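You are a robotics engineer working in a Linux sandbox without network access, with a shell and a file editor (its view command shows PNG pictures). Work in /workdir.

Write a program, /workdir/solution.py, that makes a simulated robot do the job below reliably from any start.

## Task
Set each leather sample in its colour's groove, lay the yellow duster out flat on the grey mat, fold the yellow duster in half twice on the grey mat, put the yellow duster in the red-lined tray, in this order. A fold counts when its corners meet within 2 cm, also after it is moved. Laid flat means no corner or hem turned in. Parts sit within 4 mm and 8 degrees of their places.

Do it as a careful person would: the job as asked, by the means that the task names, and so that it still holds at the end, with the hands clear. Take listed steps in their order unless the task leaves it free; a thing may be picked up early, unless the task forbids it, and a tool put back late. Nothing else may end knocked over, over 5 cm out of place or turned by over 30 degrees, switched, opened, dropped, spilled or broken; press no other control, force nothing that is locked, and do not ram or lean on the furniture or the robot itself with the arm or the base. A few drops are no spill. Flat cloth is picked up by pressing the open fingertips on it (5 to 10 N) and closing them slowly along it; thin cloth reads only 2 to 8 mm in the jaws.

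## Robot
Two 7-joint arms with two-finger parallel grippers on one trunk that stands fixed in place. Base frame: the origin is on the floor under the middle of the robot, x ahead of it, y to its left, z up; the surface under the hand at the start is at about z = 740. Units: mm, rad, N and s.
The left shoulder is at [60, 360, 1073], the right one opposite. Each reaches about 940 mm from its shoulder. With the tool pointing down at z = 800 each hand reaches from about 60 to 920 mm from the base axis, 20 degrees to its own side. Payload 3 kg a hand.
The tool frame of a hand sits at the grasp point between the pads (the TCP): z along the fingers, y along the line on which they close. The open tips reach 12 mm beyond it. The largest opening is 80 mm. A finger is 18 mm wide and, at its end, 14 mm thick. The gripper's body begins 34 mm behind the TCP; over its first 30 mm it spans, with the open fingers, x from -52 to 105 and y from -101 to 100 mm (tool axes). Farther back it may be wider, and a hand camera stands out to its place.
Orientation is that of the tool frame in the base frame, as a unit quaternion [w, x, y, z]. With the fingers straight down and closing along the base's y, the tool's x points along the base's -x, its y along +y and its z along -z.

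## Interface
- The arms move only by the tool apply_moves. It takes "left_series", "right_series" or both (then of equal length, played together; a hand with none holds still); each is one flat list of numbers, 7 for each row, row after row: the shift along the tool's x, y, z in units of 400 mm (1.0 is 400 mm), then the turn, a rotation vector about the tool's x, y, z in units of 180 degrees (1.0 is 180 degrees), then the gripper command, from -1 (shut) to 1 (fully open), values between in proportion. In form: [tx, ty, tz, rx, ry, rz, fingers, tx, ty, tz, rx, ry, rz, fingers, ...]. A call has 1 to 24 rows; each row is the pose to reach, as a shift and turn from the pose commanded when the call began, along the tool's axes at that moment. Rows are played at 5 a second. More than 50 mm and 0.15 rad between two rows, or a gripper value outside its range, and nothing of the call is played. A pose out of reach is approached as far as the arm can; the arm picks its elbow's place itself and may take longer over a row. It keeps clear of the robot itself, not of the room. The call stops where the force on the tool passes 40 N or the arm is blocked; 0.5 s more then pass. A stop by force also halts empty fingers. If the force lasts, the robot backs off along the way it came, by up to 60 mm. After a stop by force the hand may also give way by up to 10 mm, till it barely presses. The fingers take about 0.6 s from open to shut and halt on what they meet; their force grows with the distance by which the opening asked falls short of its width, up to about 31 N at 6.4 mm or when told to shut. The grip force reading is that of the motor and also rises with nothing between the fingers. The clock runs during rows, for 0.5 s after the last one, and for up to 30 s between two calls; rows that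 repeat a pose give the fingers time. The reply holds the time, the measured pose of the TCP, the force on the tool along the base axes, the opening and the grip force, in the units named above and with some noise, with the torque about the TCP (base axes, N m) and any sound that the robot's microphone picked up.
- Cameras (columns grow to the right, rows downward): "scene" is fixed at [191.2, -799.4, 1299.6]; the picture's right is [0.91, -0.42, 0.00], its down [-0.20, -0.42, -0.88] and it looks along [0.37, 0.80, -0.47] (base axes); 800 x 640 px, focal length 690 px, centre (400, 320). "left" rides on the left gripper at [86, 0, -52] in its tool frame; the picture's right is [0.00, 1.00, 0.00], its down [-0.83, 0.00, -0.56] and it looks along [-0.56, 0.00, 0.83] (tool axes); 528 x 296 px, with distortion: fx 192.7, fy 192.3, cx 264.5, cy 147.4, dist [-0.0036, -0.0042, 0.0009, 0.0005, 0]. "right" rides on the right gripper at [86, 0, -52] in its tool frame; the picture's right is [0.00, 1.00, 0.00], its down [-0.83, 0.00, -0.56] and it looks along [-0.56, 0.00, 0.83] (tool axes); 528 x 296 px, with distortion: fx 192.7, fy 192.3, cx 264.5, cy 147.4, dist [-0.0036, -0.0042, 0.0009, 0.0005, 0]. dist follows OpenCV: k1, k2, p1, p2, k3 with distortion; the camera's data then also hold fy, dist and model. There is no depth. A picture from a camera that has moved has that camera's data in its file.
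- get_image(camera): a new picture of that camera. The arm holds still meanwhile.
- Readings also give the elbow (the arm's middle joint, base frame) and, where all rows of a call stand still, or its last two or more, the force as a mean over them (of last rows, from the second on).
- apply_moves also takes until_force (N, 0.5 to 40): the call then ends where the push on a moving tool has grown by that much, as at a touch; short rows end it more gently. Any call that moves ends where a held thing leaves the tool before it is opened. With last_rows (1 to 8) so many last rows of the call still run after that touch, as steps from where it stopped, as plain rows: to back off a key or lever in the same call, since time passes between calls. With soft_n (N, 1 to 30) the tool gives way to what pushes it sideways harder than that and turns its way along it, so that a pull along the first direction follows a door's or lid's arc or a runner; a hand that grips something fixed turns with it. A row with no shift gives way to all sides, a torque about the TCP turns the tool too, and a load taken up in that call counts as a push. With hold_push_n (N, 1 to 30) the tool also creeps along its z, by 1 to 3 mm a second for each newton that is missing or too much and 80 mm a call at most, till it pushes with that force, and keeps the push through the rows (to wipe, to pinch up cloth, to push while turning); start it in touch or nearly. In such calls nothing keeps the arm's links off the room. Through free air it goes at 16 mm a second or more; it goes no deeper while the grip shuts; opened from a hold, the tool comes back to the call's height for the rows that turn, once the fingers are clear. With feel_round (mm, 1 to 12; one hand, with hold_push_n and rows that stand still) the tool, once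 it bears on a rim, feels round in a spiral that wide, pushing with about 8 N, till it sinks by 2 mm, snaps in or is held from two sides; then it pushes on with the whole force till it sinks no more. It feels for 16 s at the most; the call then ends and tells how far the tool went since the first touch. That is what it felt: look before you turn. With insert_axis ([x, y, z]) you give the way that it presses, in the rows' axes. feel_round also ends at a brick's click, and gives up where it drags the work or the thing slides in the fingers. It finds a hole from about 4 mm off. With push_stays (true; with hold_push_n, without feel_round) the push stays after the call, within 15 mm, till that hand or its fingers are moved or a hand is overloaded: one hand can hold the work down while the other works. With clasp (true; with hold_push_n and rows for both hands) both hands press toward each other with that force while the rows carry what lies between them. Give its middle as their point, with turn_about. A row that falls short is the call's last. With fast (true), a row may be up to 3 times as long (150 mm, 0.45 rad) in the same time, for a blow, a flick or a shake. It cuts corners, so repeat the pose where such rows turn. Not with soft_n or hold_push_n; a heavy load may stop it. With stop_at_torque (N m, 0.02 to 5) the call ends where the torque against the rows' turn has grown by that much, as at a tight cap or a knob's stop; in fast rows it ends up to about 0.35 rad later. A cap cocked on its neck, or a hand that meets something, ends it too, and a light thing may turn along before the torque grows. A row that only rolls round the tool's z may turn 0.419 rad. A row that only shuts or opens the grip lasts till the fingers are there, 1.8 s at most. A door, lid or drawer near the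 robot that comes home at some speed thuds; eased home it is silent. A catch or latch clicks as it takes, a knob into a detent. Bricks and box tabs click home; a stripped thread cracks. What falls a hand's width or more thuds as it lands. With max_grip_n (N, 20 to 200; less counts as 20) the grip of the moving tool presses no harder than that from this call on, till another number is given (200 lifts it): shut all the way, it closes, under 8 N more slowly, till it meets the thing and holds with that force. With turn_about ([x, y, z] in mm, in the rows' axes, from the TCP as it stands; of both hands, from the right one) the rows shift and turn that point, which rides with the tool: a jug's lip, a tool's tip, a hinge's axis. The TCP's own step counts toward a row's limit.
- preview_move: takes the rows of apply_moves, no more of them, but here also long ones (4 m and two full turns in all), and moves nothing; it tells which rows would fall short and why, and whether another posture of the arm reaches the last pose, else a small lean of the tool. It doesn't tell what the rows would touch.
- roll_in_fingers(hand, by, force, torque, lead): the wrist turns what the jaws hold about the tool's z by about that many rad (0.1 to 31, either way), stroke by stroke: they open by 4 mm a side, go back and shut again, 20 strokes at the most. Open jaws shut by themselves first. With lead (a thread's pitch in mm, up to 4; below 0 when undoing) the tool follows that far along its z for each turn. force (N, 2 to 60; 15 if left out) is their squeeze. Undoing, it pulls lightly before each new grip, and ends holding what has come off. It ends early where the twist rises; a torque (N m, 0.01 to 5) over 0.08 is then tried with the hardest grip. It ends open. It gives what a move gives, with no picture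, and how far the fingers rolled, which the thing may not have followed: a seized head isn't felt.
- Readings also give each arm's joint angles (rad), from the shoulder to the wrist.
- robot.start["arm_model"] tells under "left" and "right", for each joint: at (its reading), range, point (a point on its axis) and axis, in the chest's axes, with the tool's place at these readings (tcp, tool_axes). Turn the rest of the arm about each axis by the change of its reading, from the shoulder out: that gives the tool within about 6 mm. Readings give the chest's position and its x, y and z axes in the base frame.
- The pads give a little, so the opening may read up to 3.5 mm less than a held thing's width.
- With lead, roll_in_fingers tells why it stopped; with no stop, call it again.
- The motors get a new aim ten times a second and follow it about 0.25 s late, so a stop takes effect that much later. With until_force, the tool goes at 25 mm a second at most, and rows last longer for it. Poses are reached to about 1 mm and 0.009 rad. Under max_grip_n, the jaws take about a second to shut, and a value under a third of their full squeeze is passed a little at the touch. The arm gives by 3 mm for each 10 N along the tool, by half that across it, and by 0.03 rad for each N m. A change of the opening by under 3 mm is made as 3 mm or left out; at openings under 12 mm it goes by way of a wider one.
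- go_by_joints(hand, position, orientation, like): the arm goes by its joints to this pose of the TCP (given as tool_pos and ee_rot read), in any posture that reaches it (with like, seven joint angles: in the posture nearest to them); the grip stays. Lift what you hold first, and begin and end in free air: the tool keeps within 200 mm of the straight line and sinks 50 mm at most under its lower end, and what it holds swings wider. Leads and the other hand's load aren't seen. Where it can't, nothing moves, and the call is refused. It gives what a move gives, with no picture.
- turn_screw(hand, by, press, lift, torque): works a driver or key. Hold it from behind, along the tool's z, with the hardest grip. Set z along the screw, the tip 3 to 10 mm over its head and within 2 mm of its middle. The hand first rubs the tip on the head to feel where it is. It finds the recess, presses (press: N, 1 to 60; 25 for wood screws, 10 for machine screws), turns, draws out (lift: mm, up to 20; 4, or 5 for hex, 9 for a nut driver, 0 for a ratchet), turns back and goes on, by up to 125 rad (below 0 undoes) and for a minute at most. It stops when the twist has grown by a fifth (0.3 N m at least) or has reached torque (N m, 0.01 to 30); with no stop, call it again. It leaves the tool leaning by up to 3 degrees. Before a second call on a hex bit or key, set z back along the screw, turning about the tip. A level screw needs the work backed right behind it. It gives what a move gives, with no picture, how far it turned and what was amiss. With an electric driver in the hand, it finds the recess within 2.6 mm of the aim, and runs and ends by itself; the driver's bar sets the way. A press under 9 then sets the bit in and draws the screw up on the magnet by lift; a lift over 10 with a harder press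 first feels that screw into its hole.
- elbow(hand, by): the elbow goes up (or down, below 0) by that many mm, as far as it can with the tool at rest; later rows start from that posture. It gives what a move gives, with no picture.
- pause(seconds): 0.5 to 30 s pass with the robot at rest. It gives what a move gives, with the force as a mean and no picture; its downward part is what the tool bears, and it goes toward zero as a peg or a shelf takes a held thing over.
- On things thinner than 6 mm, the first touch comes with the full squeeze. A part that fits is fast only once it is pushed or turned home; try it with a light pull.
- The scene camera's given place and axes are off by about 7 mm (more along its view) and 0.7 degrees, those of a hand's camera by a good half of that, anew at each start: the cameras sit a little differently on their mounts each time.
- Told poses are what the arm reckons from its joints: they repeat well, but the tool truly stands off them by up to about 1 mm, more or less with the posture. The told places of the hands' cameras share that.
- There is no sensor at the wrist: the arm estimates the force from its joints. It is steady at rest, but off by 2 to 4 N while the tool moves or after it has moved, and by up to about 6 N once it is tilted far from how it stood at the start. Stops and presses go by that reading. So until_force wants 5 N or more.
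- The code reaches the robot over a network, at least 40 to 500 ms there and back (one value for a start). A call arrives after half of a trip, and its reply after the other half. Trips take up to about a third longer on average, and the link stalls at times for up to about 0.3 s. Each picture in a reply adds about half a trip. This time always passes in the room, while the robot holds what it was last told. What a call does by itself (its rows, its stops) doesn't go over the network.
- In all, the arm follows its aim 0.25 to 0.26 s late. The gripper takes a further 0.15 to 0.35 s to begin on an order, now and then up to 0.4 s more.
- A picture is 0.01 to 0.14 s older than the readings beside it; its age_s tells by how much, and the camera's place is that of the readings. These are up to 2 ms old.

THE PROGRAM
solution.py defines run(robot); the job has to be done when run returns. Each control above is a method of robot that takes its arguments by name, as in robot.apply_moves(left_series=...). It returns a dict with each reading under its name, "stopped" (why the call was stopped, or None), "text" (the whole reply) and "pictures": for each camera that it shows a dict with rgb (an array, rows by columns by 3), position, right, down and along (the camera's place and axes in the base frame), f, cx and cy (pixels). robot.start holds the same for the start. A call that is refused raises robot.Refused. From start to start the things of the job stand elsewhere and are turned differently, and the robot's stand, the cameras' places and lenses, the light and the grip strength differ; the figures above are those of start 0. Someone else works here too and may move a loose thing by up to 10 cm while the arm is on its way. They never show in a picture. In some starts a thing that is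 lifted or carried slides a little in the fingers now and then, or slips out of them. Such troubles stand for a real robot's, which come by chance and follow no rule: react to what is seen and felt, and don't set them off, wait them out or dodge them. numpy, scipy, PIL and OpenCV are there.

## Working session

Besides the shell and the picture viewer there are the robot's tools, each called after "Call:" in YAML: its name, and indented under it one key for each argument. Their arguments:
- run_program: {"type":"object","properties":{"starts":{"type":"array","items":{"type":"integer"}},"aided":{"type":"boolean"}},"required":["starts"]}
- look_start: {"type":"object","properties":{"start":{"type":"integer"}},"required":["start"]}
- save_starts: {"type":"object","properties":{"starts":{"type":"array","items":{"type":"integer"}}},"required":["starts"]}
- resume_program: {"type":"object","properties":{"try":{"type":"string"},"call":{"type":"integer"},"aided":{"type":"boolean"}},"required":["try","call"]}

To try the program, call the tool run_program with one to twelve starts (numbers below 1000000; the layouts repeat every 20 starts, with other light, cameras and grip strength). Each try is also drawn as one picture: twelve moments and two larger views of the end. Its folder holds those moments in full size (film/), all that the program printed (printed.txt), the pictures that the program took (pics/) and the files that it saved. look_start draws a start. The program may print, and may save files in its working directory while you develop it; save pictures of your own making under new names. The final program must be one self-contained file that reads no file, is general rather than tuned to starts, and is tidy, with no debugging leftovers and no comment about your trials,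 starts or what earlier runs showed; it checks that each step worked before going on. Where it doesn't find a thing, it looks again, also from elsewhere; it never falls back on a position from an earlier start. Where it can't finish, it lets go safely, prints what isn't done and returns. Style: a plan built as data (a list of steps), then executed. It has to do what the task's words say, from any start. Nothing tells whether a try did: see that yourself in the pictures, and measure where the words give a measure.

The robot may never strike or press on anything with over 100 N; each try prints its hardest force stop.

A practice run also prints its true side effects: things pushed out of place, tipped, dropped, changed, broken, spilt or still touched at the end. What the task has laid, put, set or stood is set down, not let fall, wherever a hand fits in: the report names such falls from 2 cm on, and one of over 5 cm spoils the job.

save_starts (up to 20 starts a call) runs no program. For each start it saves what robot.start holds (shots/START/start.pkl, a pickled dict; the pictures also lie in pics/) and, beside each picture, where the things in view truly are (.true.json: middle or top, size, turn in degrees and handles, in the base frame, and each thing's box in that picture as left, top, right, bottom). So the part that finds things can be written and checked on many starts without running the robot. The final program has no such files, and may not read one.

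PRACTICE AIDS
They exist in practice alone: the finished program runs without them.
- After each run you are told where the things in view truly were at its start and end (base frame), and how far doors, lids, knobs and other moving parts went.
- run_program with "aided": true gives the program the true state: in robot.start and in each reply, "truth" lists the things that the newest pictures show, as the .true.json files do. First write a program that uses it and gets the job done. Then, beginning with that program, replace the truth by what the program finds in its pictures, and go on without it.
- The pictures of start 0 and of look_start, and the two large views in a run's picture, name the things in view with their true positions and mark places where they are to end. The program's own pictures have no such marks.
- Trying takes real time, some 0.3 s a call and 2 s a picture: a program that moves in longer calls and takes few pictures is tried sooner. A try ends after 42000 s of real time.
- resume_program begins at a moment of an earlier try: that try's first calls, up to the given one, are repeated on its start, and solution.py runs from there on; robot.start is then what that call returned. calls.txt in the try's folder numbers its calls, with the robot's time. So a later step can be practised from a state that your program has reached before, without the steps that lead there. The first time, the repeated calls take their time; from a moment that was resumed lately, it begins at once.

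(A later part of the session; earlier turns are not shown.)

```bash
cd /workdir; cat src/core.py src/plan.py src/site.py
```

```text
"""Sets the leather samples in their grooves, then spreads, folds and puts away the duster.

Lengths are in mm and angles in degrees, in the robot's base frame, unless a comment says otherwise.
"""
import math
from collections import namedtuple
from contextlib import suppress
from functools import partial

import cv2
import numpy as np
from scipy import ndimage, optimize
from scipy.spatial.transform import Rotation

SIDES = ("left", "right")
USUAL_TABLE = 740.0
TIP = 12.3                                  # the fingertips reach this far beyond the TCP
CAMERA_AT = np.array([86.5, 0.0, -52.0])    # a hand camera's place in the tool frame
FINGERS_DOWN = np.diag([-1.0, 1.0, -1.0])
SHOULDERS = {"left": (60.0, 360.0, 1073.0), "right": (60.0, -360.0, 1073.0)}
WRIST_BEHIND, WRIST_ASIDE = 207.0, 88.0     # the wrist's place from the TCP, along and across the fingers
WRIST_RANGE = (226.0, 710.0)                # from the shoulder
LOWEST_YAW = {"left": -225.0, "right": -135.0}


class Hitch(Exception):
    """A move or a check has failed; the step may be attempted again."""


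class Slip(Hitch):
    """The fingers have lost what they held."""


# ---------------------------------------------------------------- geometry

def vec(*parts):
    return np.array(parts, float)


def unit(v):
    return np.asarray(v, float) / np.linalg.norm(v)


def length(v):
    return float(np.linalg.norm(v))


def at(point, z):
    return vec(point[0], point[1], z)


def heading(angle):
    return vec(math.cos(math.radians(angle)), math.sin(math.radians(angle)))


def bearing(v):
    return math.degrees(math.atan2(v[1], v[0]))


def leftward(v):
    return vec(-v[1], v[0])


def wrap(angle, period=360.0):
    return (angle + period / 2) % period - period / 2


def placed(points, pose):
    """Points of a thing's own frame in the outer frame, given its pose (x, y, yaw)."""
    points = np.array(points, float)
    ahead = heading(pose[2])
    points[..., :2] = points[..., :1] * ahead + points[..., 1:2] * leftward(ahead) + pose[:2]
    return points


def local(points, pose):
    """Points of the outer frame in the frame of a thing with the pose (x, y, yaw)."""
    ahead = heading(pose[2])
    return (np.asarray(points, float)[..., :2] - pose[:2]) @ np.array([ahead, leftward(ahead)]).T


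def attitude(turn):
    """The tool's axes for (yaw, pitch, roll); at zero the fingers point down and the camera is on the robot's side."""
    return Rotation.from_euler("ZYX", turn, degrees=True).as_matrix() @ FINGERS_DOWN


def turn_of(axes, yaw):
    """The (yaw, pitch, roll) of the tool's axes, with the yaw nearest to the given one."""
    turn = Rotation.from_matrix(axes @ FINGERS_DOWN).as_euler("ZYX", degrees=True)
    turn[0] = yaw + wrap(turn[0] - yaw)
    return turn


def leaning(turn, direction, angle):
    """The turn of a hand that leans by the angle, with its wrist toward the level direction."""
    lean = Rotation.from_rotvec(angle * at(leftward(direction), 0), degrees=True).as_matrix()
    return turn_of(lean @ attitude(turn), turn[0])


def yaw_facing(side, direction):
    """The yaw, within the arm's range, at which the hand's camera looks along the direction."""
    return (bearing(direction) - LOWEST_YAW[side]) % 360 + LOWEST_YAW[side]


To = namedtuple("To", "pos turn grip", defaults=(None, None, None))


def tips_to(point, turn, grip=None):
    """The hand's pose that has the fingertips at the point."""
    return To(point - TIP * attitude(turn)[:, 2], turn, grip)


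def vantage(target, distance, yaw, pitch=23.0, grip=None):
    """The hand's pose that has the target in the middle of the free part of its camera's picture."""
    axes = attitude((yaw, pitch, 0.0))
    sight = axes @ vec(-math.sin(math.radians(23)), 0.0, math.cos(math.radians(23)))
    return To(target - distance * sight - axes @ CAMERA_AT, (yaw, pitch, 0.0), grip)


def overreach(side, pos, turn):
    """How far, and which way, the wrist would lie outside the shell that the arm reaches with ease."""
    along = attitude(turn)[:, 2]
    arm = pos - WRIST_BEHIND * along - SHOULDERS[side]
    arm -= WRIST_ASIDE * unit(arm - (arm @ along) * along)
    return arm - np.clip(length(arm), *WRIST_RANGE) * unit(arm)


def within_reach(side, pose):
    return length(overreach(side, pose.pos, pose.turn)) < 0.5


# ---------------------------------------------------------------- cameras

class View:
    """A picture with its camera's geometry; mount corrects the camera's told pose, and gain its colour cast."""

    FINGER_ROW = 200

    def __init__(self, picture, mount, gain):
        self.picture, self.gain = picture, gain
        self.rgb = np.asarray(picture["rgb"])
        u, _, vt = np.linalg.svd(np.array([picture["right"], picture["down"], picture["along"]], float))
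        told = u @ vt
        self.axes = Rotation.from_rotvec(mount[3:], degrees=True).as_matrix() @ told
        self.eye = np.array(picture["position"], float) + mount[:3] @ told
        self.focal = vec(picture["f"], picture.get("fy", picture["f"]))
        self.middle = vec(picture["cx"], picture["cy"])
        self.dist = np.array(picture.get("dist", np.zeros(5)), float)

    def project(self, points):
        seen = (np.asarray(points, float) - self.eye) @ self.axes.T
        depth = np.maximum(seen[..., 2], 1e-3)
        x, y = seen[..., 0] / depth, seen[..., 1] / depth
        k1, k2, p1, p2, k3 = self.dist
        r2 = np.minimum(x * x + y * y, 3.0)
        gain = 1 + r2 * (k1 + r2 * (k2 + r2 * k3))
        bent = np.stack([x * gain + 2 * p1 * x * y + p2 * (r2 + 2 * x * x),
                         y * gain + 2 * p2 * x * y + p1 * (r2 + 2 * y * y)], -1)
        return bent * self.focal + self.middle

    def on_level(self, pixels, z):
        """Where the rays through the pixels meet the level z."""
        matrix = np.array([[self.focal[0], 0, self.middle[0]], [0, self.focal[1], self.middle[1]], [0, 0, 1]])
        flat = cv2.undistortPoints(np.asarray(pixels, float).reshape(-1, 1, 2), matrix, self.dist).reshape(-1, 2)
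        rays = np.c_[flat, np.ones(len(flat))] @ self.axes
        return self.eye + rays * (z - self.eye[2]) / rays[:, 2:]

    def shows(self, pixels):
        """Which pixels lie in the picture and clear of the hand's own fingers."""
        rows, columns = self.rgb.shape[:2]
        u, v = pixels[..., 0], pixels[..., 1]
        return (u > 2) & (u < columns - 3) & (v > 2) & (v < self.FINGER_ROW)

    def colours(self, pixels):
        """The picture's colours at an array (rows, columns, 2) of pixels."""
        grid = pixels.astype(np.float32)
        return cv2.remap(self.rgb * np.float32(self.gain), grid[..., 0], grid[..., 1], cv2.INTER_LINEAR,
                         borderMode=cv2.BORDER_REPLICATE)

    def white(self):
        """The lightness of the table, on the scale of tones()."""
        return float(np.log(np.percentile(self.rgb[:self.FINGER_ROW:2, ::2].mean(-1), 90) + 8))


# ---------------------------------------------------------------- arms

class Arms:
    """Plays waypoints on one or both arms and keeps their latest readings."""

    def __init__(self, robot):
        self.robot = robot
        self.reading = robot.start
        self.grip = {side: self.width(side) if self.width(side) > 12 else 0.0 for side in SIDES}
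        self.mount = {side: np.zeros(6) for side in SIDES}
        self.gain = {side: np.ones(3) for side in SIDES}
        self.stuck = set()      # the arms that have fallen short of a pose
        self.yaw = {side: 0.0 for side in SIDES}
        for side in SIDES:
            self.yaw[side] = yaw_facing(side, heading(self.turn(side)[0]))

    def pos(self, side):
        return np.array(self.reading[side + "_tool_pos"], float)

    def axes(self, side):
        w, x, y, z = self.reading[side + "_ee_rot"]
        return Rotation.from_quat([x, y, z, w]).as_matrix()

    def tips(self, side):
        return self.pos(side) + TIP * self.axes(side)[:, 2]

    def turn(self, side):
        return turn_of(self.axes(side), self.yaw[side])

    def width(self, side):
        return self.reading[side + "_gripper_width"]

    def look(self, side):
        return View(self.robot.get_image(camera=side)["pictures"][side], self.mount[side], self.gain[side])

    def wait(self, seconds=0.5):
        self.reading = self.robot.pause(seconds=seconds)

    def untwist(self, side, pose):
        """If the arm has wandered into an awkward posture, takes it by its joints to the pose, with the elbow up."""
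        joints = self.reading[side + "_joint angles"]
        if abs(joints[2]) < 0.7 and abs(joints[4]) < 1.4 and side not in self.stuck:
            return
        pos = pose.pos - overreach(side, pose.pos, pose.turn)
        offset, mirror = (pos - SHOULDERS[side])[:2], -1 if side == "left" else 1
        upright = [mirror * math.radians(bearing(offset)), (length(offset) - 520) / 400, 0, joints[3], 0, 1.0,
                   mirror * math.radians(bearing(offset) - pose.turn[0])]
        x, y, z, w = Rotation.from_matrix(attitude(pose.turn)).as_quat().tolist()
        self.stuck.discard(side)
        try:
            self.reading = self.robot.go_by_joints(hand=side, position=pos.tolist(), orientation=[w, x, y, z], like=upright)
            self.yaw[side] = pose.turn[0]
        except self.robot.Refused:
            print('refused', end=' ')  #DBG
            self.reading = self.robot.elbow(hand=side, by=200)
        print('untwist', joints, self.reading[side + "_joint angles"], self.reading['stopped'], end=' ')  #DBG

    @staticmethod
    def _leg(now, aims, step):
        """The rows from one waypoint to the next: kept within reach, and shorter where a hand is low over the table."""
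        paths, effort = {side: np.linspace(now[side], aims[side], 31) for side in aims}, np.full(30, 1e-6)
        for side, path in paths.items():
            path[1:, :3] -= [overreach(side, state[:3], state[3:6]) for state in path[1:]]
            change = np.diff(path, axis=0)
            steps = np.where(path[1:, 2] < USUAL_TABLE + 40, min(step, 15), step)
            effort = np.max([effort, np.linalg.norm(change[:, :3], axis=1) / steps,
                             np.linalg.norm(change[:, 3:6], axis=1) / 7.5], axis=0)
        spent = np.r_[0, np.cumsum(effort)]
        marks = np.linspace(0, spent[-1], math.ceil(spent[-1]) + 1)[1:]
        return {side: np.stack([np.interp(marks, spent, column) for column in path.T], -1) for side, path in paths.items()}

    def _states(self, ways, step):
        """Cuts the waypoints into rows of (x, y, z, yaw, pitch, roll, grip), equally many for each hand."""
        now = {side: np.r_[self.pos(side), self.turn(side), self.grip[side]] for side in ways}
        states = {side: [] for side in ways}
        for i in range(max(map(len, ways.values()))):
            aims = {side: now[side].copy() for side in ways}
            for side, way in ways.items():
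                for part, value in zip((slice(0, 3), slice(3, 6), slice(6, 7)), way[min(i, len(way) - 1)]):
                    if value is not None:
                        aims[side][part] = value
            if any(length(aims[side] - now[side]) > 1e-6 for side in ways):
                for side, rows in self._leg(now, aims, step).items():
                    states[side] += list(rows)
                    now[side] = rows[-1]
        return states

    def _series(self, side, states):
        origin, axes = self.pos(side), self.axes(side)
        series = []
        for state in states:
            series += list((state[:3] - origin) @ axes / 400)
            series += list(Rotation.from_matrix(axes.T @ attitude(state[3:6])).as_rotvec() / math.pi)
            series.append(np.clip(state[6] / 40 - 1, -1, 1))
        return [float(number) for number in series]

    def move(self, ways, step=40.0, **options):
        """Plays {side: [To, ...]}. Tells whether a touch that was asked for ended it; any other stop is a Hitch."""
        states = self._states(ways, step)
        count = max(map(len, states.values()))
        for rows in np.array_split(range(count), math.ceil(count / 22)) if count else ():
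            part = {side: [states[side][row] for row in rows] for side in ways}
            series = {side + "_series": self._series(side, part[side]) for side in ways}
            try:
                self.reading = self.robot.apply_moves(**series, **options)
            except self.robot.Refused as refusal:
                raise Hitch(f"a move was refused: {refusal}") from refusal
            stopped = self.reading["stopped"]
            for side in ways:
                self.yaw[side] = part[side][-1][3]
                self.grip[side] = self.width(side) if stopped and self.width(side) > 12 else part[side][-1][6]
            if stopped and "as much as was asked" in stopped:
                return True
            if stopped:
                raise (Slip if "left the tool" in stopped else Hitch)(stopped)
            short = {side for side in ways if length(self.pos(side) - part[side][-1][:3]) > 15}
            self.stuck |= short
            if short:
                print('SHORT', [(s, part[s][-1].round(), self.pos(s).round(), self.reading[s + "_joint angles"]) for s in short], ' '.join(l for l in self.reading['text'].split(chr(10)) if not l.startswith(('left_', 'right_', 'time', 'chest', 'truth')))[:200])  #DBG
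                raise Hitch("an arm can't follow the way")
        return False

    def go(self, side, *way, **options):
        return self.move({side: way}, **options)

    def touch(self, side, spot, turn, lowest, highest):
        """Lowers the TCP over the spot till the hand feels a touch below highest, or reaches lowest."""
        if length(self.pos(side)[:2] - spot[:2]) > 10:
            raise Hitch("the hand does not reach the spot")
        for _ in range(4):
            self.go(side, To(at(spot, lowest), turn), step=2.0, until_force=5)
            if self.pos(side)[2] < highest:
                break
        return self.pos(side)


# ---------------------------------------------------------------- the plan

# A step's act is repeated, at most so many attempts, till its done holds; let_go frees the hands after a hitch.
# A step that builds on the one before it goes back to that one if its result has been lost.
Step = namedtuple("Step", "goal done act let_go attempts builds_on", defaults=(False,))


def build_plan(site, sorter, folder):
    samples = len(GROOVE_APEXES)
    return [
        Step("find the grey mat", site.has_bearings, site.get_bearings, site.stand_back, 4),
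        *(Step(f"set leather sample {count} of {samples} in its groove",
               partial(sorter.seated, count), sorter.set_next, sorter.let_go, 8) for count in range(1, samples + 1)),
        Step("make room on the mat", sorter.has_made_room, sorter.make_room, sorter.let_go, 3),
        Step("lay the duster out flat on the mat", folder.is_flat, folder.spread, folder.let_go, 30),
        Step("fold the duster in half", partial(folder.is_folded, 1), folder.fold_first, folder.let_go, 8, True),
        Step("fold the duster in half again", partial(folder.is_folded, 2), folder.fold_second, folder.let_go, 7, True),
        Step("put the duster in the red-lined tray", folder.is_put_away, folder.put_away, folder.let_go, 6, True),
        Step("see that the samples still sit in their grooves", sorter.still_seated, sorter.set_next, sorter.let_go, 4),
    ]


def persist(action):
    """Carries out a move to safety, and takes it up again if it is stopped."""
    for _ in range(3):
        try:
            return action()
        except Hitch as hitch:
            print(f"While letting go: {hitch}")


def execute(plan):
    """Works through the plan, and returns the steps that are not done."""
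    left, index = [step.attempts for step in plan], 0
    while index < len(plan):
        step = plan[index]
        try:
            if step.done():
                index += 1
                continue
            if left[index] and step.builds_on and not plan[index - 1].done():
                index -= 1
                continue
            if left[index]:
                print('\n>>', step.act.__name__, end=': ')  #DBG
                step.act()
        except Hitch as hitch:
            print(f"Could not {step.goal} yet: {hitch}")
            persist(step.let_go)
        if not left[index]:
            break
        left[index] -= 1
    return plan[index:]


def run(robot):
    site = Site(robot)
    undone = execute(build_plan(site, Sorter(site), Folder(site)))
    persist(site.stand_back)
    for step in undone:
        print(f"Not done: {step.goal}")
    if not undone:
        print("The job is done.")


# ---------------------------------------------------------------- the workplace

class Site:
    """The arms, and what is known of the table that they work on."""

    SURVEY_SPOTS = ((540, 0), (620, 150), (620, -150), (420, 150), (420, -150))

    def __init__(self, robot):
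        self.arms = Arms(robot)
        self.table = USUAL_TABLE
        self.mat = None
        self.leaflet = None
        self.board = None
        self.tray = None
        self.contact = {}       # each hand's TCP height when its fingertips touch the mat
        self.calibrated = False

    def point(self, x, y, z=None):
        """A point given in the mat's frame, with its height over the table."""
        return at(placed(vec(x, y), self.mat), self.table + (MAT_THICKNESS if z is None else z))

    def extent(self, pose, half_size):
        """The least and the greatest y, in the mat's frame, of a rectangular thing."""
        ys = local(placed(np.array([(1, 1), (1, -1), (-1, 1), (-1, -1)]) * half_size, pose), self.mat)[:, 1]
        return ys.min(), ys.max()

    def raised(self, side, height=130):
        """The hand's place, but at least that high over the table."""
        here = self.arms.pos(side)
        return at(here, max(here[2], self.table + height))

    def rest(self, side):
        """The pose in which a hand waits, out on its own side."""
        y = (450 if side == "left" else -450) + (0 if self.mat is None else self.mat[1] / 2)
        return To(vec(400, y, self.table + 260), (0, 0, 0))

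    def stand_back(self, sides=SIDES):
        """Raises both hands, and takes the given ones to their rest."""
        self.arms.move({side: [To(self.raised(side))] for side in SIDES})
        for side in SIDES:
            self.arms.untwist(side, self.rest(side))
        self.arms.move({side: [self.rest(side)] for side in sides})

    def has_bearings(self):
        return self.calibrated

    def get_bearings(self):
        """Finds the mat, feels its height with each hand, and calibrates each hand's camera on its edges."""
        arms, poses = self.arms, []
        for side, other, sign in (("left", "right", -1), ("right", "left", 1)):
            self.stand_back([other])
            arms.go(side, To(self.raised(side, 300), grip=44))
            if self.mat is None:
                self.mat = self.search_mat(side)
            views = []
            for x, y, distance, yaw, pitch in ((0, 0, 450, 0, 23), (0, 0, 340, 90, 23), (70, 0, 300, 165, 23),
                                               (90, 20, 210, 90, 0), (110, 0, 210, 0, 0)):
                arms.go(side, vantage(self.point(x, sign * y), distance, sign * yaw, pitch))
                views.append(arms.look(side))
            arms.gain[side] = grey_gain(views[0], self.mat, self.point(0, 0)[2])
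            self.feel_mat(side)
            views = [View(view.picture, np.zeros(6), arms.gain[side]) for view in views]
            try:
                pose, arms.mount[side] = calibrate(views, self.mat, self.contact[side] - TIP)
            except Hitch:
                self.mat = None
                raise
            poses.append(pose)
            self.mat = np.mean(poses, axis=0)
            print(side, "[]", self.contact[side], end=" ")  #DBG
        self.table = np.mean(list(self.contact.values())) - TIP - MAT_THICKNESS
        self.calibrated = True

    def search_mat(self, side):
        for spot in self.SURVEY_SPOTS:
            self.arms.go(side, vantage(at(spot, self.table), 470, 0))
            pose = spot_mat(self.arms.look(side), self.table + MAT_THICKNESS)
            if pose is not None:
                return pose
        raise Hitch("the grey mat is not found")

    def feel_mat(self, side):
        spot, level = self.point(0, 40), self.table + MAT_THICKNESS + TIP
        self.arms.go(side, To(at(spot, level + 40), (0, 0, 0)), To(at(spot, level + 12)))
        self.contact[side] = self.arms.touch(side, spot, (0, 0, 0), level - 12, level + 6)[2]
        self.arms.go(side, To(at(spot, level + 100)))

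    def clearance(self, pos, turn):
        """How far the hand's body stays in front of the leaflet at this pose."""
        if self.leaflet is None:
            return math.inf
        body = [(x, sign * y, -34) for x, y in ((-52, 25), (-30, 101), (30, 101), (108, 25)) for sign in (-1, 1)]
        points = pos + np.array(body) @ attitude(turn).T
        own = local(points, self.leaflet)
        gaps = LEAFLET_SLOPE * (points[:, 2] - self.table) - own[:, 0]
        return gaps.min() if np.abs(own[:, 1]).min() < LEAFLET_HALF_WIDTH + 20 else math.inf

    def clear_of_leaflet(self, pos):
        """The position, moved away from the leaflet as far as an upright hand needs to turn freely."""
        if self.leaflet is None:
            return pos
        lack = local(pos, self.leaflet)[0] + 128 - LEAFLET_SLOPE * (pos[2] + 34 - self.table)
        return pos - max(lack, 0) * at(heading(self.leaflet[2]), 0)

    def travel(self, side, pose, height):
        """Takes a hand to the pose, rising to that height over the table first, and keeps it off the leaflet."""
        raised = self.raised(side, height)
        over = at(pose.pos, max(pose.pos[2], self.table + height))
        self.arms.go(side, To(raised), To(self.clear_of_leaflet(raised)),
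                     pose._replace(pos=self.clear_of_leaflet(over)), To(over), pose)
        if pose.pos[2] > self.table + 130:
            self.arms.untwist(side, pose)
```

```bash
cd /workdir; sed -n 1,290p src/cloth.py
```

```text
# ---------------------------------------------------------------- the duster: grips and strokes

HANDS = (("left", 1), ("right", -1))


class ClothHands:
    """The ways in which the hands look at, take, lay down and smooth the duster."""

    DEPTH = 36.0            # how far from its edge a scoop holds the cloth
    SEARCH_SPOTS = ((150, 280), (0, 0), (-60, 280), (100, -200), (220, 420))

    def __init__(self, site):
        self.site, self.arms = site, site.arms
        self.spot = None        # where the duster is thought to be
        self.outline = None     # as last seen; None once the duster has been handled
        self.hitches = 0        # since the duster was last laid out

    def holds(self, side):
        return self.arms.grip[side] < 8 and self.arms.width(side) > 0.7

    def look_down(self, spot, distance, side="left"):
        """A view of the spot from as nearly straight above as the arm reaches."""
        site = self.site
        poses = [vantage(at(spot, site.table), distance, site.mat[2], pitch, 44) for pitch in range(23, -18, -5)]
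        site.travel(side, next((pose for pose in poses if within_reach(side, pose)), poses[-1]), 90)
        return self.arms.look(side)

    def survey(self, distance=430):
        """The duster's whole outline, seen from above with the hands out of the way."""
        site = self.site
        site.stand_back(["right"])
        for spot in [self.spot] * (self.spot is not None) + [site.point(*spot) for spot in self.SEARCH_SPOTS]:
            for _ in range(3):
                outline = trace_duster(self.look_down(spot, distance), site.table + 4)
                if outline is None:
                    break
                centred = length(outline.middle - spot[:2]) < distance / 5
                spot = outline.middle
                if outline.whole and centred:
                    self.spot = spot
                    dbg_cloth(self, outline)  #DBG
                    return outline
                distance += 0 if outline.whole or not centred else 70
        raise Hitch("the yellow duster is not found")

    def glance(self, side, spot):
        """The outline as far as this hand sees it while the other one holds on to the duster."""
        outline = trace_duster(self.look_down(spot, 400, side), self.site.table + 4)
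        if outline is None or not any(map(self.holds, SIDES)):
            raise Hitch("the duster is not where it was laid")
        dbg_cloth(self, outline)  #DBG
        return outline

    @staticmethod
    def footprint(spot, turn, opening):
        """Two rows of points along the way that the fingertips sweep, from the back of one to the back of the other."""
        across = np.r_[-opening / 2 - 14, np.linspace(-opening / 2, opening / 2, 7), opening / 2 + 14]
        return placed([[(x, y) for y in across] for x in (-9, 9)], np.r_[spot[:2], turn[0]])

    def room(self, points):
        """How far the points stay from the tray's walls and the board."""
        site = self.site
        walls = np.abs(square_distance(local(points, site.tray), TRAY_HALF_SIZE - TRAY_WALL / 2)) - TRAY_WALL / 2
        return min(walls.min(), square_distance(local(points, site.board), BOARD_HALF_SIZE).min())

    def fingers_fit(self, spot, turn, opening):
        """Whether fingertips set down round the spot can shut without meeting the tray, the board or the mat's edge."""
        tips = self.footprint(spot, turn, opening)
        beyond_mat = on_mat(tips, self.site.mat).min(0)
        return self.room(tips) > 4 and (opening < 15 or beyond_mat[1:-1].max() < -2 or beyond_mat.min() > 2)

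    def first_fit(self, spots, turn, opening):
        return next((spot for spot in spots if self.fingers_fit(spot, turn, opening)), spots[0])

    def can_pinch(self, side, spot, turn, opening=44):
        return within_reach(side, tips_to(at(spot, self.site.table), turn)) and self.fingers_fit(spot, turn, opening)

    def press(self, side, spot, turn, opening, hover=50):
        """Sets the fingertips on the cloth at the spot. Returns the TCP's place at the touch."""
        site, arms = self.site, self.arms
        if not self.fingers_fit(spot, turn, opening):
            raise Hitch("the tray or the board is in the fingers' way")
        spot = spot[:2] - TIP * attitude(turn)[:2, 2]
        level = site.contact[side] + 9 * math.sin(math.radians(abs(turn[1])))
        if square_distance(local(spot, site.tray), TRAY_HALF_SIZE) < 0:
            level += TRAY_FLOOR
        site.travel(side, To(at(spot, level + 12), turn, opening), hover + TIP)
        return arms.touch(side, spot, turn, level - 4, level + 8)

    def pinch(self, side, spot, turn, opening, drift, hover, lean=0.0):
        """Presses the fingertips on the cloth and shuts them slowly along it; drift steers where they meet.

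        Once the cloth has buckled, the hand leans farther by that much, on to the fingertip that travels.
        """
        arms, start = self.arms, self.press(side, spot, turn, opening, hover) - (0, 0, 1)
        sweep = [(width, 0) for width in np.linspace(opening, 12, 1 + round((opening - 12) / 4))]
        clamp = [(0, rise) for rise in (1, 1.5, 2, 2, 2.5, 2.5, 3, 3)]

        def pose(width, rise, rub):
            shut = opening - max(width, 3)
            return To(start + at(drift * shut / 2, rise) + rub * attitude(turn)[:, 0],
                      leaning(turn, -drift, lean * np.clip((32 - width) / 16, 0, 1)), width)

        for stroke, rub in ((sweep, 0.6), (clamp, 0.3), ([(0, 6), (0, 8)], 0)):
            with suppress(Slip):
                arms.go(side, *(pose(*row, rub * (-1) ** i) for i, row in enumerate(stroke)))
        print('w%.1f' % arms.width(side), end=' ')  #DBG
        return self.holds(side)

    def scoop(self, side, edge, turn, outward, lean):
        """Takes all layers at a point of their edge: one fingertip pins them, and the other one pushes them up."""
        turn, opening = leaning(turn, outward, lean), self.DEPTH + 8
        spot = self.first_fit([edge + (shift - self.DEPTH / 2) * outward for shift in (4, 2, 0, -2)], turn, opening)
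        if not self.pinch(side, spot, turn, opening, -outward, 30, 3.0):
            raise Hitch("the fingers did not catch the layers")

    def stretch(self, sides, onward):
        """Opens the pressed fingertips so that one pins the layers while the other one smooths them onward."""
        arms = self.arms
        starts = {side: arms.pos(side) for side in sides}
        for stroke in ([(width, 0) for width in range(18, 79, 4)], [(78, 35)]):
            arms.move({side: [To(starts[side] + at((width / 2 - 7) * onward, rise), grip=width) for width, rise in stroke]
                       for side in sides}, 10)

    def drop_edge(self, sides, onward):
        """Lets go of a scooped edge, which points onward."""
        self.arms.move({side: [To(self.arms.pos(side) + at(shift * onward, rise), grip=width)
                               for shift, rise, width in ((6, -1, 14), (16, -1, 34), (15, 0, 34), (13, 32, 34))]
                        for side in sides}, 10)

    def catch(self, side, spot, turn, inward, opening=44, drift=0.0, hover=50):
        """Pinches the cloth at the spot or, failing that, farther inward."""
        depth = 0
        while depth < 48:
            if not self.fingers_fit(spot + depth * inward, turn, opening):
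                depth += 2
            elif self.pinch(side, spot + depth * inward, turn, opening, drift * (depth < 10) * inward, hover):
                return
            else:
                depth += 16
        raise Hitch("the fingers did not catch the cloth")

    @staticmethod
    def across(along, natural):
        """The turn at which the fingers shut across a direction; of the two ways round, the one nearer to natural."""
        return natural + wrap(bearing(along) - natural, 180), 0, 0

    def corner_grasp(self, corner, edge, natural):
        """The spot and the turn for taking a corner by one of its edges, with one fingertip beside the cloth."""
        along, turn = corner.hems[edge], self.across(corner.hems[edge], natural)
        spots = [corner.tip + inset * along + 12 * corner.inward(edge) for inset in (16, 21, 26, 31)]
        return self.first_fit(spots, turn, 44), turn

    def take_corner(self, side, corner, edge, natural):
        self.catch(side, *self.corner_grasp(corner, edge, natural), corner.inward(edge), drift=0.75)

    def pair(self, frame, x, z, span, grip=None, pitch=0.0):
        """Both hands facing each other, span apart across the frame's x axis."""
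        return {side: To(at(placed(vec(x, sign * span / 2), frame), self.site.table + z), (frame[2] - sign * 90, pitch, 0), grip)
                for side, sign in HANDS}

    def both(self, *pairs, **options):
        return self.arms.move({side: [pair[side] for pair in pairs] for side in SIDES}, **options)

    def between_hands(self):
        """The frame of pair() that the hands stand in, and their span."""
        left, right = (self.arms.pos(side)[:2] for side in SIDES)
        return np.r_[(left + right) / 2, wrap(bearing(left - right) - 90)], length(left - right)

    def raise_and_carry(self, frame, x, z, span, pitch=0.0, rise_first=1.0):
        """Lifts what both hands hold and takes it to x of the frame; a share rise_first of the lift comes first."""
        low = self.arms.pos("left")[2] - self.site.table
        start = np.r_[self.between_hands()[0], low + rise_first * (z - low)]
        goal = np.r_[placed(vec(x, 0), frame), frame[2], z]
        count = max(4, math.ceil(abs(goal[2] - start[2]) / 6))
        self.both(*(self.pair(between[:3], 0, between[3], span, None, pitch)
                    for between in np.linspace(start, goal, count + 1)), step=24)

    def wipe_off(self, frame, x, span, distance, z):
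        """Opens the fingers and strokes on by the distance at the height z, which lays down the part that they held."""
        self.arms.move({side: [To(grip=20)] for side in SIDES})
        self.both(*(self.pair(frame, x + shift, height, span, grip) for shift, height, grip in (
            (4, z + 2, 40), (0.65 * distance, z, 60), (distance, z, 60), (distance, 60, 60))), step=10)

    def let_go(self):
        """Lowers whatever the hands hold to just over the table, opens them and raises them."""
        site, arms = self.site, self.arms
        self.outline = None
        self.hitches += 1
        holding = [side for side in SIDES if self.holds(side)]
        if holding:
            shift = site.point(0, 0) - np.mean([arms.pos(side) for side in holding], axis=0)
            shift *= min(arms.pos(side)[2] for side in holding) > site.table + 100
            arms.move({side: [To(at(arms.pos(side) + shift, arms.pos(side)[2])),
                              To(at(arms.pos(side) + shift, site.table + 45))] for side in holding}, step=25)
        arms.move({side: [To(arms.pos(side) + (0, 0, 4), grip=30), To(grip=60), To(arms.pos(side) + (0, 0, 5)),
                          To(site.raised(side))] for side in SIDES}, step=25)


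# ---------------------------------------------------------------- the duster: spreading, folding, putting away

class Folder(ClothHands):
    """Lays the duster out flat, folds it twice and puts it in the tray."""

    FAR_LIMIT = 165.0   # how far beyond the mat's middle a low hand may go
    NEAR_LIMIT = 315.0  # how near to the robot's middle low hands can face each other
    EASY_REACH = 570.0  # how far from the robot's middle one hand works best behind the other
    SKEW = 2.0          # lets the lower layer peep out where the second fold takes hold
    PITCH = -16.0       # keeps the wrists apart when the hands work close together
    ASIDE = -20.0       # the pitch at which one hand holds on while the other one comes near
    PAGE_TURN = ((0.02, 23), (0.07, 44), (0.15, 62), (0.27, 76), (0.4, 80), (0.52, 74), (0.9, 14), (1, 0))

    def __init__(self, site):
        super().__init__(site)
        self.openings = 0       # how often the duster has been opened up from a heap or a fold
        self.layings = 0        # how often it has been laid down afresh since then
        self.folds = 0
        self.meeting = (-1, -1)  # the place, as in Outline.box_corners, where the folded duster's own corners meet

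    def seen(self):
        if self.outline is None:
            self.outline = self.survey(260 if self.folds else 430)
        return self.outline

    def handle(self):
        """The present outline, which is forgotten since the duster is about to be moved."""
        outline, self.outline = self.seen(), None
        return outline

    def find_tray(self):
        site = self.site
        site.stand_back(["right"])
        for spot in [site.tray] * (site.tray is not None) + [site.point(*spot) for spot in self.SEARCH_SPOTS[2::-1]]:
            for distance in (340, 260, 260):
                pose = spot_tray(self.look_down(spot, distance), site.table)
                if pose is None:
                    break
                if distance < 300 and length(pose[:2] - spot[:2]) < 25:
                    site.tray = pose
                    return
                spot = pose
        raise Hitch("the red-lined tray is not found")

    def lane(self):
        """The frame along whose x axis the duster is laid: on the mat, and between the board and the tray."""
        site = self.site
        right = site.extent(site.board, BOARD_HALF_SIZE)[1] + 164
        left = min(site.extent(site.tray, TRAY_HALF_SIZE)[0] - 178, 28)
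        y = np.clip(-0.1 * site.mat[1] - 5, right, left) if right < left else (right + left) / 2
        return np.r_[site.point(0, np.clip(y, -45, 34))[:2], site.mat[2]]

    # ---- from a heap to an open sheet

    def trail(self, heap):
        """Lets the duster hang from one of its tips and lays it down in a line. Returns the way to its tail, and its length."""
        site, arms = self.site, self.arms
        # A folded duster opens best from where its corners meet. After a hitch, another side is tried.
        bias = 0.2 * heading(bearing(self.meeting) + 100 * self.hitches)
        offsets, depth = heap.points - heap.middle, (30, 52, 70)[min(self.openings, 1 + self.hitches % 2)]
        for tip in heap.points[np.argsort(-np.linalg.norm(offsets, axis=1) - offsets @ bias)]:
            inward = unit(heap.middle - tip)
            spot, turn = tip + depth * inward, self.across(leftward(inward), -20)
            if self.can_pinch("left", spot, turn):
                break
        else:
            raise Hitch("the duster is out of reach")
        print('tip', dbg_corner(tip), end=' ')  #DBG
        self.catch("left", spot, turn, inward, hover=90)
        here, start, end = arms.pos("left"), site.point(-70, -90, 390), site.point(140, 300, 30)
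        start -= overreach("left", start, (0, 0, 0))
        yaw = bearing(start - end)
        arms.go("left", To(at(here + 0.2 * (start - here), site.table + 200)),
                To(at(here + 0.5 * (start - here), start[2]), (yaw, 0, 0)), To(start), step=30)
        arms.go("right", To(at(start - (0, 230, 0), site.table + 175), (90, -28, 0), 44))
        drop = hanging_length(arms.look("right"), arms.tips("left"))
        print('hang', drop, end=' ')  #DBG
        arms.go("left", To(at((start + end) / 2, site.table + 230)),
                To(at(end + 0.08 * (start - end), end[2] + 15), (yaw, self.ASIDE, 0)), To(end), step=30)
        self.spot = site.point(60, 130)
        return unit((start - end)[:2]), drop

    def open_up(self):
        """Finds two corners of one hem by letting the duster hang, since its lowest point is always a corner."""
        site, arms, lane = self.site, self.arms, self.lane()
        tailward, drop = self.trail(self.handle())
        self.openings, self.layings = self.openings + 1, 0
        rope = self.glance("right", site.point(0, 20))
        first = rope.corner(rope.farthest(tailward), 45)
```

```bash
cd /workdir; sed -n 290,560p src/cloth.py
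```

```text
        first = rope.corner(rope.farthest(tailward), 45)
        print('A', round(first.angle), np.round(first.runs), round(first.blunt), round(length(first.tip - arms.pos("left")[:2])), dbg_corner(first.tip), end=' ')  #DBG
        if length(first.tip - arms.pos("left")[:2]) < 215:
            raise Hitch("no corner has come free")
        self.take_corner("right", first, int(np.argmax(first.runs)), site.mat[2] + 70)
        self.hang_and_lay(lane, max(drop - 35, self.between_hands()[1]), 130, -13)
        here = arms.pos("left")
        arms.go("left", To(grip=20), To(grip=50), To(here + (0, 0, 1), grip=60), To(here + (0, 0, 70)),
                To(here + (-40, 110, 170)), step=25)

        sail = self.glance("left", placed(vec(0, 60), lane))
        held = arms.pos("right")[:2]
        second = sail.corner(sail.farthest(-heading(lane[2])), 50)
        print('D', round(second.angle), np.round(second.runs), round(second.blunt), round(length(second.tip - held)), dbg_corner(second.tip), end=' ')  #DBG
        if length(second.tip - held) < 200:
            raise Hitch("no second corner has come free")
        # Two corners may lie on each other here; with both fingertips on the cloth only the upper one is caught.
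        edge = second.edge_toward(held)
        deeper = 18 * (second.angle > 115 or second.blunt > 12)
        spot = second.tip + (26 + deeper) * second.hems[edge] + (38 + deeper) * second.inward(edge)
        arms.go("right", To(turn=(bearing(spot - held), self.ASIDE, 0)))
        self.catch("left", spot, (bearing(held - spot), -6.5, 0), second.inward(edge), 40)
        self.lay_out()

    def hang_and_lay(self, frame, widest, end, pitch):
        """Hangs the duster from both hands, pulls it taut and draws it down on to the mat, to x = end of the frame."""
        start = end - 320
        self.raise_and_carry(frame, start, 295, self.between_hands()[1], pitch, 0.4)
        print('span %.0f' % self.between_hands()[1], end='>')  #DBG
        taut = self.both(self.pair(frame, start, 295, widest, pitch=pitch), step=3, until_force=5.5)
        span = self.between_hands()[1] - 4 * taut
        print('%.0f' % span, end=' ')  #DBG
        self.both(self.pair(frame, start, 294, span, pitch=pitch), self.pair(frame, end - 40, 38, span, pitch=pitch),
                  self.pair(frame, end, 23, span, pitch=pitch), step=22)
        self.spot = placed(vec(end - 130, 0), frame)
        return span

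    def lay_out(self):
        """Lays down the duster, held by the corners of a hem."""
        lane, end = self.lane(), self.FAR_LIMIT - 40
        self.wipe_off(lane, end, self.hang_and_lay(lane, 264, end, -6), 40, 21)
        self.hitches = 0

    # ---- from an open sheet to a flat one

    def is_flat(self):
        return self.lies_flat() and abs(self.seen().skew() - self.SKEW) < 7

    def lies_flat(self):
        outline = self.seen()
        corners = outline.box_corners().values()
        return (outline.cover > 0.938 and outline.box()[1].min() > DUSTER_SIDE - 8 and outline.dent() < 11
                and all(corner.flaw < 8 for corner in corners) and on_mat(outline.points, self.site.mat).max() < 15)

    def smooth(self, hem, shifts):
        """Strokes the corners of a hem down with the shut fingertips, and draws them on by {side: shift}."""
        site, arms = self.site, self.arms
        turns = {side: hem.turn(sign) for side, sign in HANDS}
        spots = {side: self.first_fit([hem.ends[side].tip - inset * sign * hem.along - 11 * hem.outward
                                       for inset in range(9, 40, 3)], turns[side], 0) for side, sign in HANDS}
        if not all(self.can_pinch(side, spots[side], turns[side], 0) for side in SIDES):
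            return
        arms.move({side: [To(at(spots[side] - 20 * sign * hem.along - 36 * hem.outward, site.contact[side] + rise), turns[side], 0)
                          for rise in (60, 12)] for side, sign in HANDS})
        arms.move({side: [To(at(spots[side] - 16 * sign * hem.along - 30 * hem.outward, site.contact[side] + 5)),
                          To(at(spots[side], site.contact[side] + 4.5))] for side, sign in HANDS}, step=6)
        starts = {side: arms.touch(side, spots[side], turns[side], site.contact[side] - 4, site.contact[side] + 8)
                  for side in SIDES}
        ends = {side: starts[side] + at(shifts[side] + 2 * sign * hem.along, -0.5) for side, sign in HANDS}
        arms.move({side: [To(starts[side] - (0, 0, 0.5)), To(ends[side]), To(ends[side] + (0, 0, 6)), To(ends[side] + (0, 0, 60))]
                   for side in SIDES}, step=10)

    def draw_straight(self):
        """Draws the sheet toward the robot by its near corners, which turns out its far hem and lines it up with the lane."""
        hem, lane = self.handle().hems()["near"], self.lane()
        room = [min(172 + local(end.tip, self.site.mat)[0], length(end.tip - SHOULDERS[side][:2]) - 285)
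                for side, end in hem.ends.items()]
        pull, middle = np.clip(min(room), 2, 45), local(hem.middle, lane)
        faults = {side: vec(local(end.tip, lane)[0] - middle[0], middle[1]) for side, end in hem.ends.items()}
        self.smooth(hem, {side: placed(vec(-pull, 0) - np.clip(faults[side], -pull / 3, pull / 3), vec(0, 0, lane[2]))
                          for side in SIDES})

    def square_up(self):
        """Smooths the far corners, and slides them along their hem till the sheet is square."""
        for _ in range(2):
            outline = self.handle()
            hem = outline.hems()["far"]
            shift = 4 * hem.outward + np.clip(self.SKEW - outline.skew(), -20, 20) * hem.along
            self.smooth(hem, dict.fromkeys(SIDES, shift))
            if abs(self.seen().skew() - self.SKEW) < 4 or not self.lies_flat():
                return

    def grasps(self, hem):
        """For each hand, the corner of the hem, the edge to take it by and the yaw to come near."""
        return {side: (hem.ends[side], hem.ends[side].edge_toward(hem.ends[side].tip - sign * hem.along), hem.turn(sign)[0])
                for side, sign in HANDS}

    def lay_again(self, hem):
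        """Takes the sheet up by the corners of a hem and lays it down afresh."""
        site = self.site
        self.handle()
        self.layings += 1
        self.arms.move({side: [To(site.clear_of_leaflet(at(hem.ends[side].tip, site.table + 90)), hem.turn(sign), 44)]
                        for side, sign in HANDS})
        for side, grasp in self.grasps(hem).items():
            self.take_corner(side, *grasp)
        self.lay_out()

    def spread(self):
        """Brings the duster one stage nearer to lying flat."""
        self.folds = 0
        if self.site.tray is None:
            self.find_tray()
        outline = self.seen()
        hems = outline.hems()
        # The far hem is the one that was held last: if that did not make the sheet flat, the near one is better.
        flaws = {place: hems[place].flaw + extra for place, extra in (("near", 0), ("far", 20))
                 if all(self.can_pinch(side, *self.corner_grasp(*grasp)) for side, grasp in self.grasps(hems[place]).items())}
        place = min(flaws, key=flaws.get, default=None)
        print('flaws', {k: round(v) for k, v in flaws.items()}, end=' ')  #DBG
        if outline.cover < 0.58 or place is None or flaws[place] > 70 or self.hitches > 1 or self.layings > 3:
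            self.open_up()
        else:
            self.lay_again(hems[place])
        outline = self.seen()
        near = outline.hems()["near"]
        if outline.cover > 0.88 and near.flaw < 30 and abs(local(outline.middle, self.lane())[1]) < 15:
            self.draw_straight()
            self.square_up()

    # ---- folding

    def lies_folded(self, folds):
        """Whether the duster has been folded that often, and no layer or corner stands out from the others."""
        if self.folds != folds:
            return False
        outline = self.seen()
        excess = np.sort(outline.box()[1]) - DUSTER_SIDE * vec(0.5, 1 / folds)
        return excess.max() < 30 and excess.min() > -20 and outline.cover * 2 ** folds > 0.85

    def is_folded(self, folds):
        return self.lies_folded(folds) and on_mat(self.seen().points, self.site.mat).max() < 25

    def is_put_away(self):
        return self.lies_folded(2) and square_distance(local(self.seen().points, self.site.tray), TRAY_HALF_SIZE).max() < -2

    def fold_first(self):
        """Lifts the sheet by the middles of its side hems, and draws it down doubled till the hems trail behind."""
        site, outline, lane = self.site, self.handle(), self.lane()
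        corners = outline.box_corners()
        middles = {side: outline.nearest((corners[1, sign].tip + corners[-1, sign].tip) / 2) for side, sign in HANDS}
        along = unit(middles["left"] - middles["right"])
        turns = {side: (bearing(along) - 90 - sign * 90, 0, 0) for side, sign in HANDS}
        self.arms.move({side: [To(at(middles[side], site.table + 90), turns[side], 46)] for side in SIDES})
        # The far half will be the lower layer, which has the longer way round the crease.
        for side, sign in HANDS:
            self.catch(side, middles[side] - 18 * sign * along + 5 * leftward(along), turns[side], -sign * along, 46)
        span, end = self.between_hands()[1] - 1, np.clip(self.EASY_REACH - lane[0], -40, 60)
        start = max(end - 260, self.NEAR_LIMIT - lane[0])
        self.raise_and_carry(lane, start, 165, span)
        self.both(*(self.pair(lane, x, z, span) for x, z in ((start, 164), (start + 10, 142), (start + 140, 40), (end, 23))),
                  step=15)
        self.wipe_off(lane, end, span, 38, 28)
        self.spot, self.folds = placed(vec(end - 55, 0), lane), 1

    def fold_second(self):
        """Turns the strip's left half over like a page: one hand has both hems' corners, the other one the crease."""
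        site, arms, outline = self.site, self.arms, self.handle()
        corners, yaw = outline.box_corners(), outline.box()[0][2]
        ahead, onward = heading(yaw), heading(yaw - 90)
        places = {side: -sign if self.lane()[1] < 0 else sign for side, sign in HANDS}
        near, far = sorted(SIDES, key=places.get)
        edges = {side: corners[x, 1].tip - (21 * x - 2) * ahead for side, x in places.items()}
        turns = {side: (yaw - sign * 90 * (places[side] + 1), self.PITCH, 0) for side, sign in HANDS}
        site.stand_back([far])
        self.scoop(near, edges[near], (yaw, 0, 0), -onward, 2.2)
        arms.go(near, tips_to(arms.tips(near), turns[near]))
        beside = site.clear_of_leaflet(at(edges[far] + 70 * ahead - 80 * places["left"] * onward, site.table + 130))
        arms.go(far, To(beside, turns[far], 44), To(at(edges[far] + 30 * ahead + 14 * onward, site.table + 90)),
                To(at(edges[far] + 4 * ahead + 14 * onward, site.table + 45)))
        self.scoop(far, edges[far], turns[far], -onward, 2.2)
        starts = {side: arms.tips(side) for side in SIDES}
        ends = {side: at(corners[x, -1].tip - (21 * x - 2) * ahead - (self.DEPTH - 3) * onward, site.table + 13)
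                for side, x in places.items()}
        tell(self, 'scooped')  #DBG
        # The way down is flat, so that the crease comes to its place only at the very end.
        arms.move({side: [tips_to(starts[side] + share * (ends[side] - starts[side]) + (0, 0, rise), turns[side])
                          for share, rise in self.PAGE_TURN] for side in SIDES}, step=14)
        tell(self, 'turned')  #DBG
        self.drop_edge(SIDES, onward)
        tell(self, 'open')  #DBG
        turns = {side: leaning(turns[side], -onward, 1) for side in SIDES}
        arms.move({side: [tips_to(ends[side] + at(-28 * onward, 32), turns[side], 14)] for side in SIDES})
        for side in SIDES:
            self.press(side, ends[side][:2] - 28 * onward, turns[side], 14, 14)
        self.stretch(SIDES, onward)
        arms.move({side: [To(arms.pos(side) + at(30 * x * ahead - 80 * onward, 110))] for side, x in places.items()})
        self.spot, self.folds = outline.middle + 75 * onward, 2
        self.unflap()
        if (self.seen().box_corners()[self.meeting].tip - corners[self.meeting].tip) @ onward < 3:
            self.even_up()
        self.pat()

    def unflap(self):
        """Strokes a turned-back flap of the folded duster's top layer to where the corners meet."""
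        if self.seen().inner_edges() < 350:
            return
        outline = self.handle()
        tip = outline.box_corners()[self.meeting].tip
        inward = unit(outline.middle - tip)
        turn = self.across(leftward(inward), 0)
        for depth in (175, 130, 85):
            if self.room(self.footprint(tip + (depth - 32) * inward, turn, 78)) > 4:
                self.press("left", tip + depth * inward, leaning(turn, inward, 1), 14, 38)
                self.stretch(["left"], -inward)

    def even_up(self):
        """If the folded duster's upper half is shorter than its lower one, draws it on with the fingertips."""
        hems = self.seen().hems()
        width = length(hems["near"].ends["left"].tip - hems["near"].ends["right"].tip)
        lack = min(2 * width - DUSTER_SIDE + 2, 26)
        print('lack %.0f' % lack, end=' ')  #DBG
        if lack < 9:
            return
        self.handle()
        edge = hems["right"]
        start = self.press("left", edge.middle - 52 * edge.outward, self.across(edge.outward, -90), 70, 38)
        end = start + at(lack * edge.outward, 0)
        self.arms.go("left", To(end), To(end + (0, 0, 0.5)), To(end + (0, 0, 12)), step=4)

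    def pat(self):
        """Presses the folded duster's corners together."""
        outline = self.handle()
        tip = outline.box_corners()[self.meeting].tip
        inward = unit(outline.middle - tip)
        turn = self.across(leftward(inward), 0)
        if self.fingers_fit(tip + 22 * inward, turn, 0):
            self.press("left", tip + 22 * inward, turn, 0, 38)
            self.arms.wait(3)
        closeups(self, tip, inward)  #DBG

    def put_away(self):
        """Draws the folded duster over the tray's rim by its second crease, which encloses all layers."""
        site, arms = self.site, self.arms
        self.outline = None
        self.find_tray()
        outline = self.handle()
        crease = outline.hems()["left"]
        self.scoop("left", outline.nearest(crease.middle), (bearing(crease.along), 0, 0), crease.outward, 3.0)
        tell(self, 'taken')  #DBG
        # The duster trails like a cart, so the hand swings wide to bring it in straight.
        swing = -0.2 * local(outline.middle, site.tray)[0]
        arms.go("left", *(To(at(placed(vec(share * swing, y), site.tray), site.table + z), (site.tray[2], 0, 0))
                          for share, y, z in ((1, -200, 35), (1, -150, 80), (0.5, -60, 80), (0, 20, 45), (0, 50, 26))), step=12)
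        tell(self, 'down')  #DBG
        self.arms.go("left", To(grip=16), To(grip=30), To(arms.pos("left") + (0, 0, 45)), step=10)
        self.spot = site.tray[:2]
        self.even_up()
        self.pat()
```

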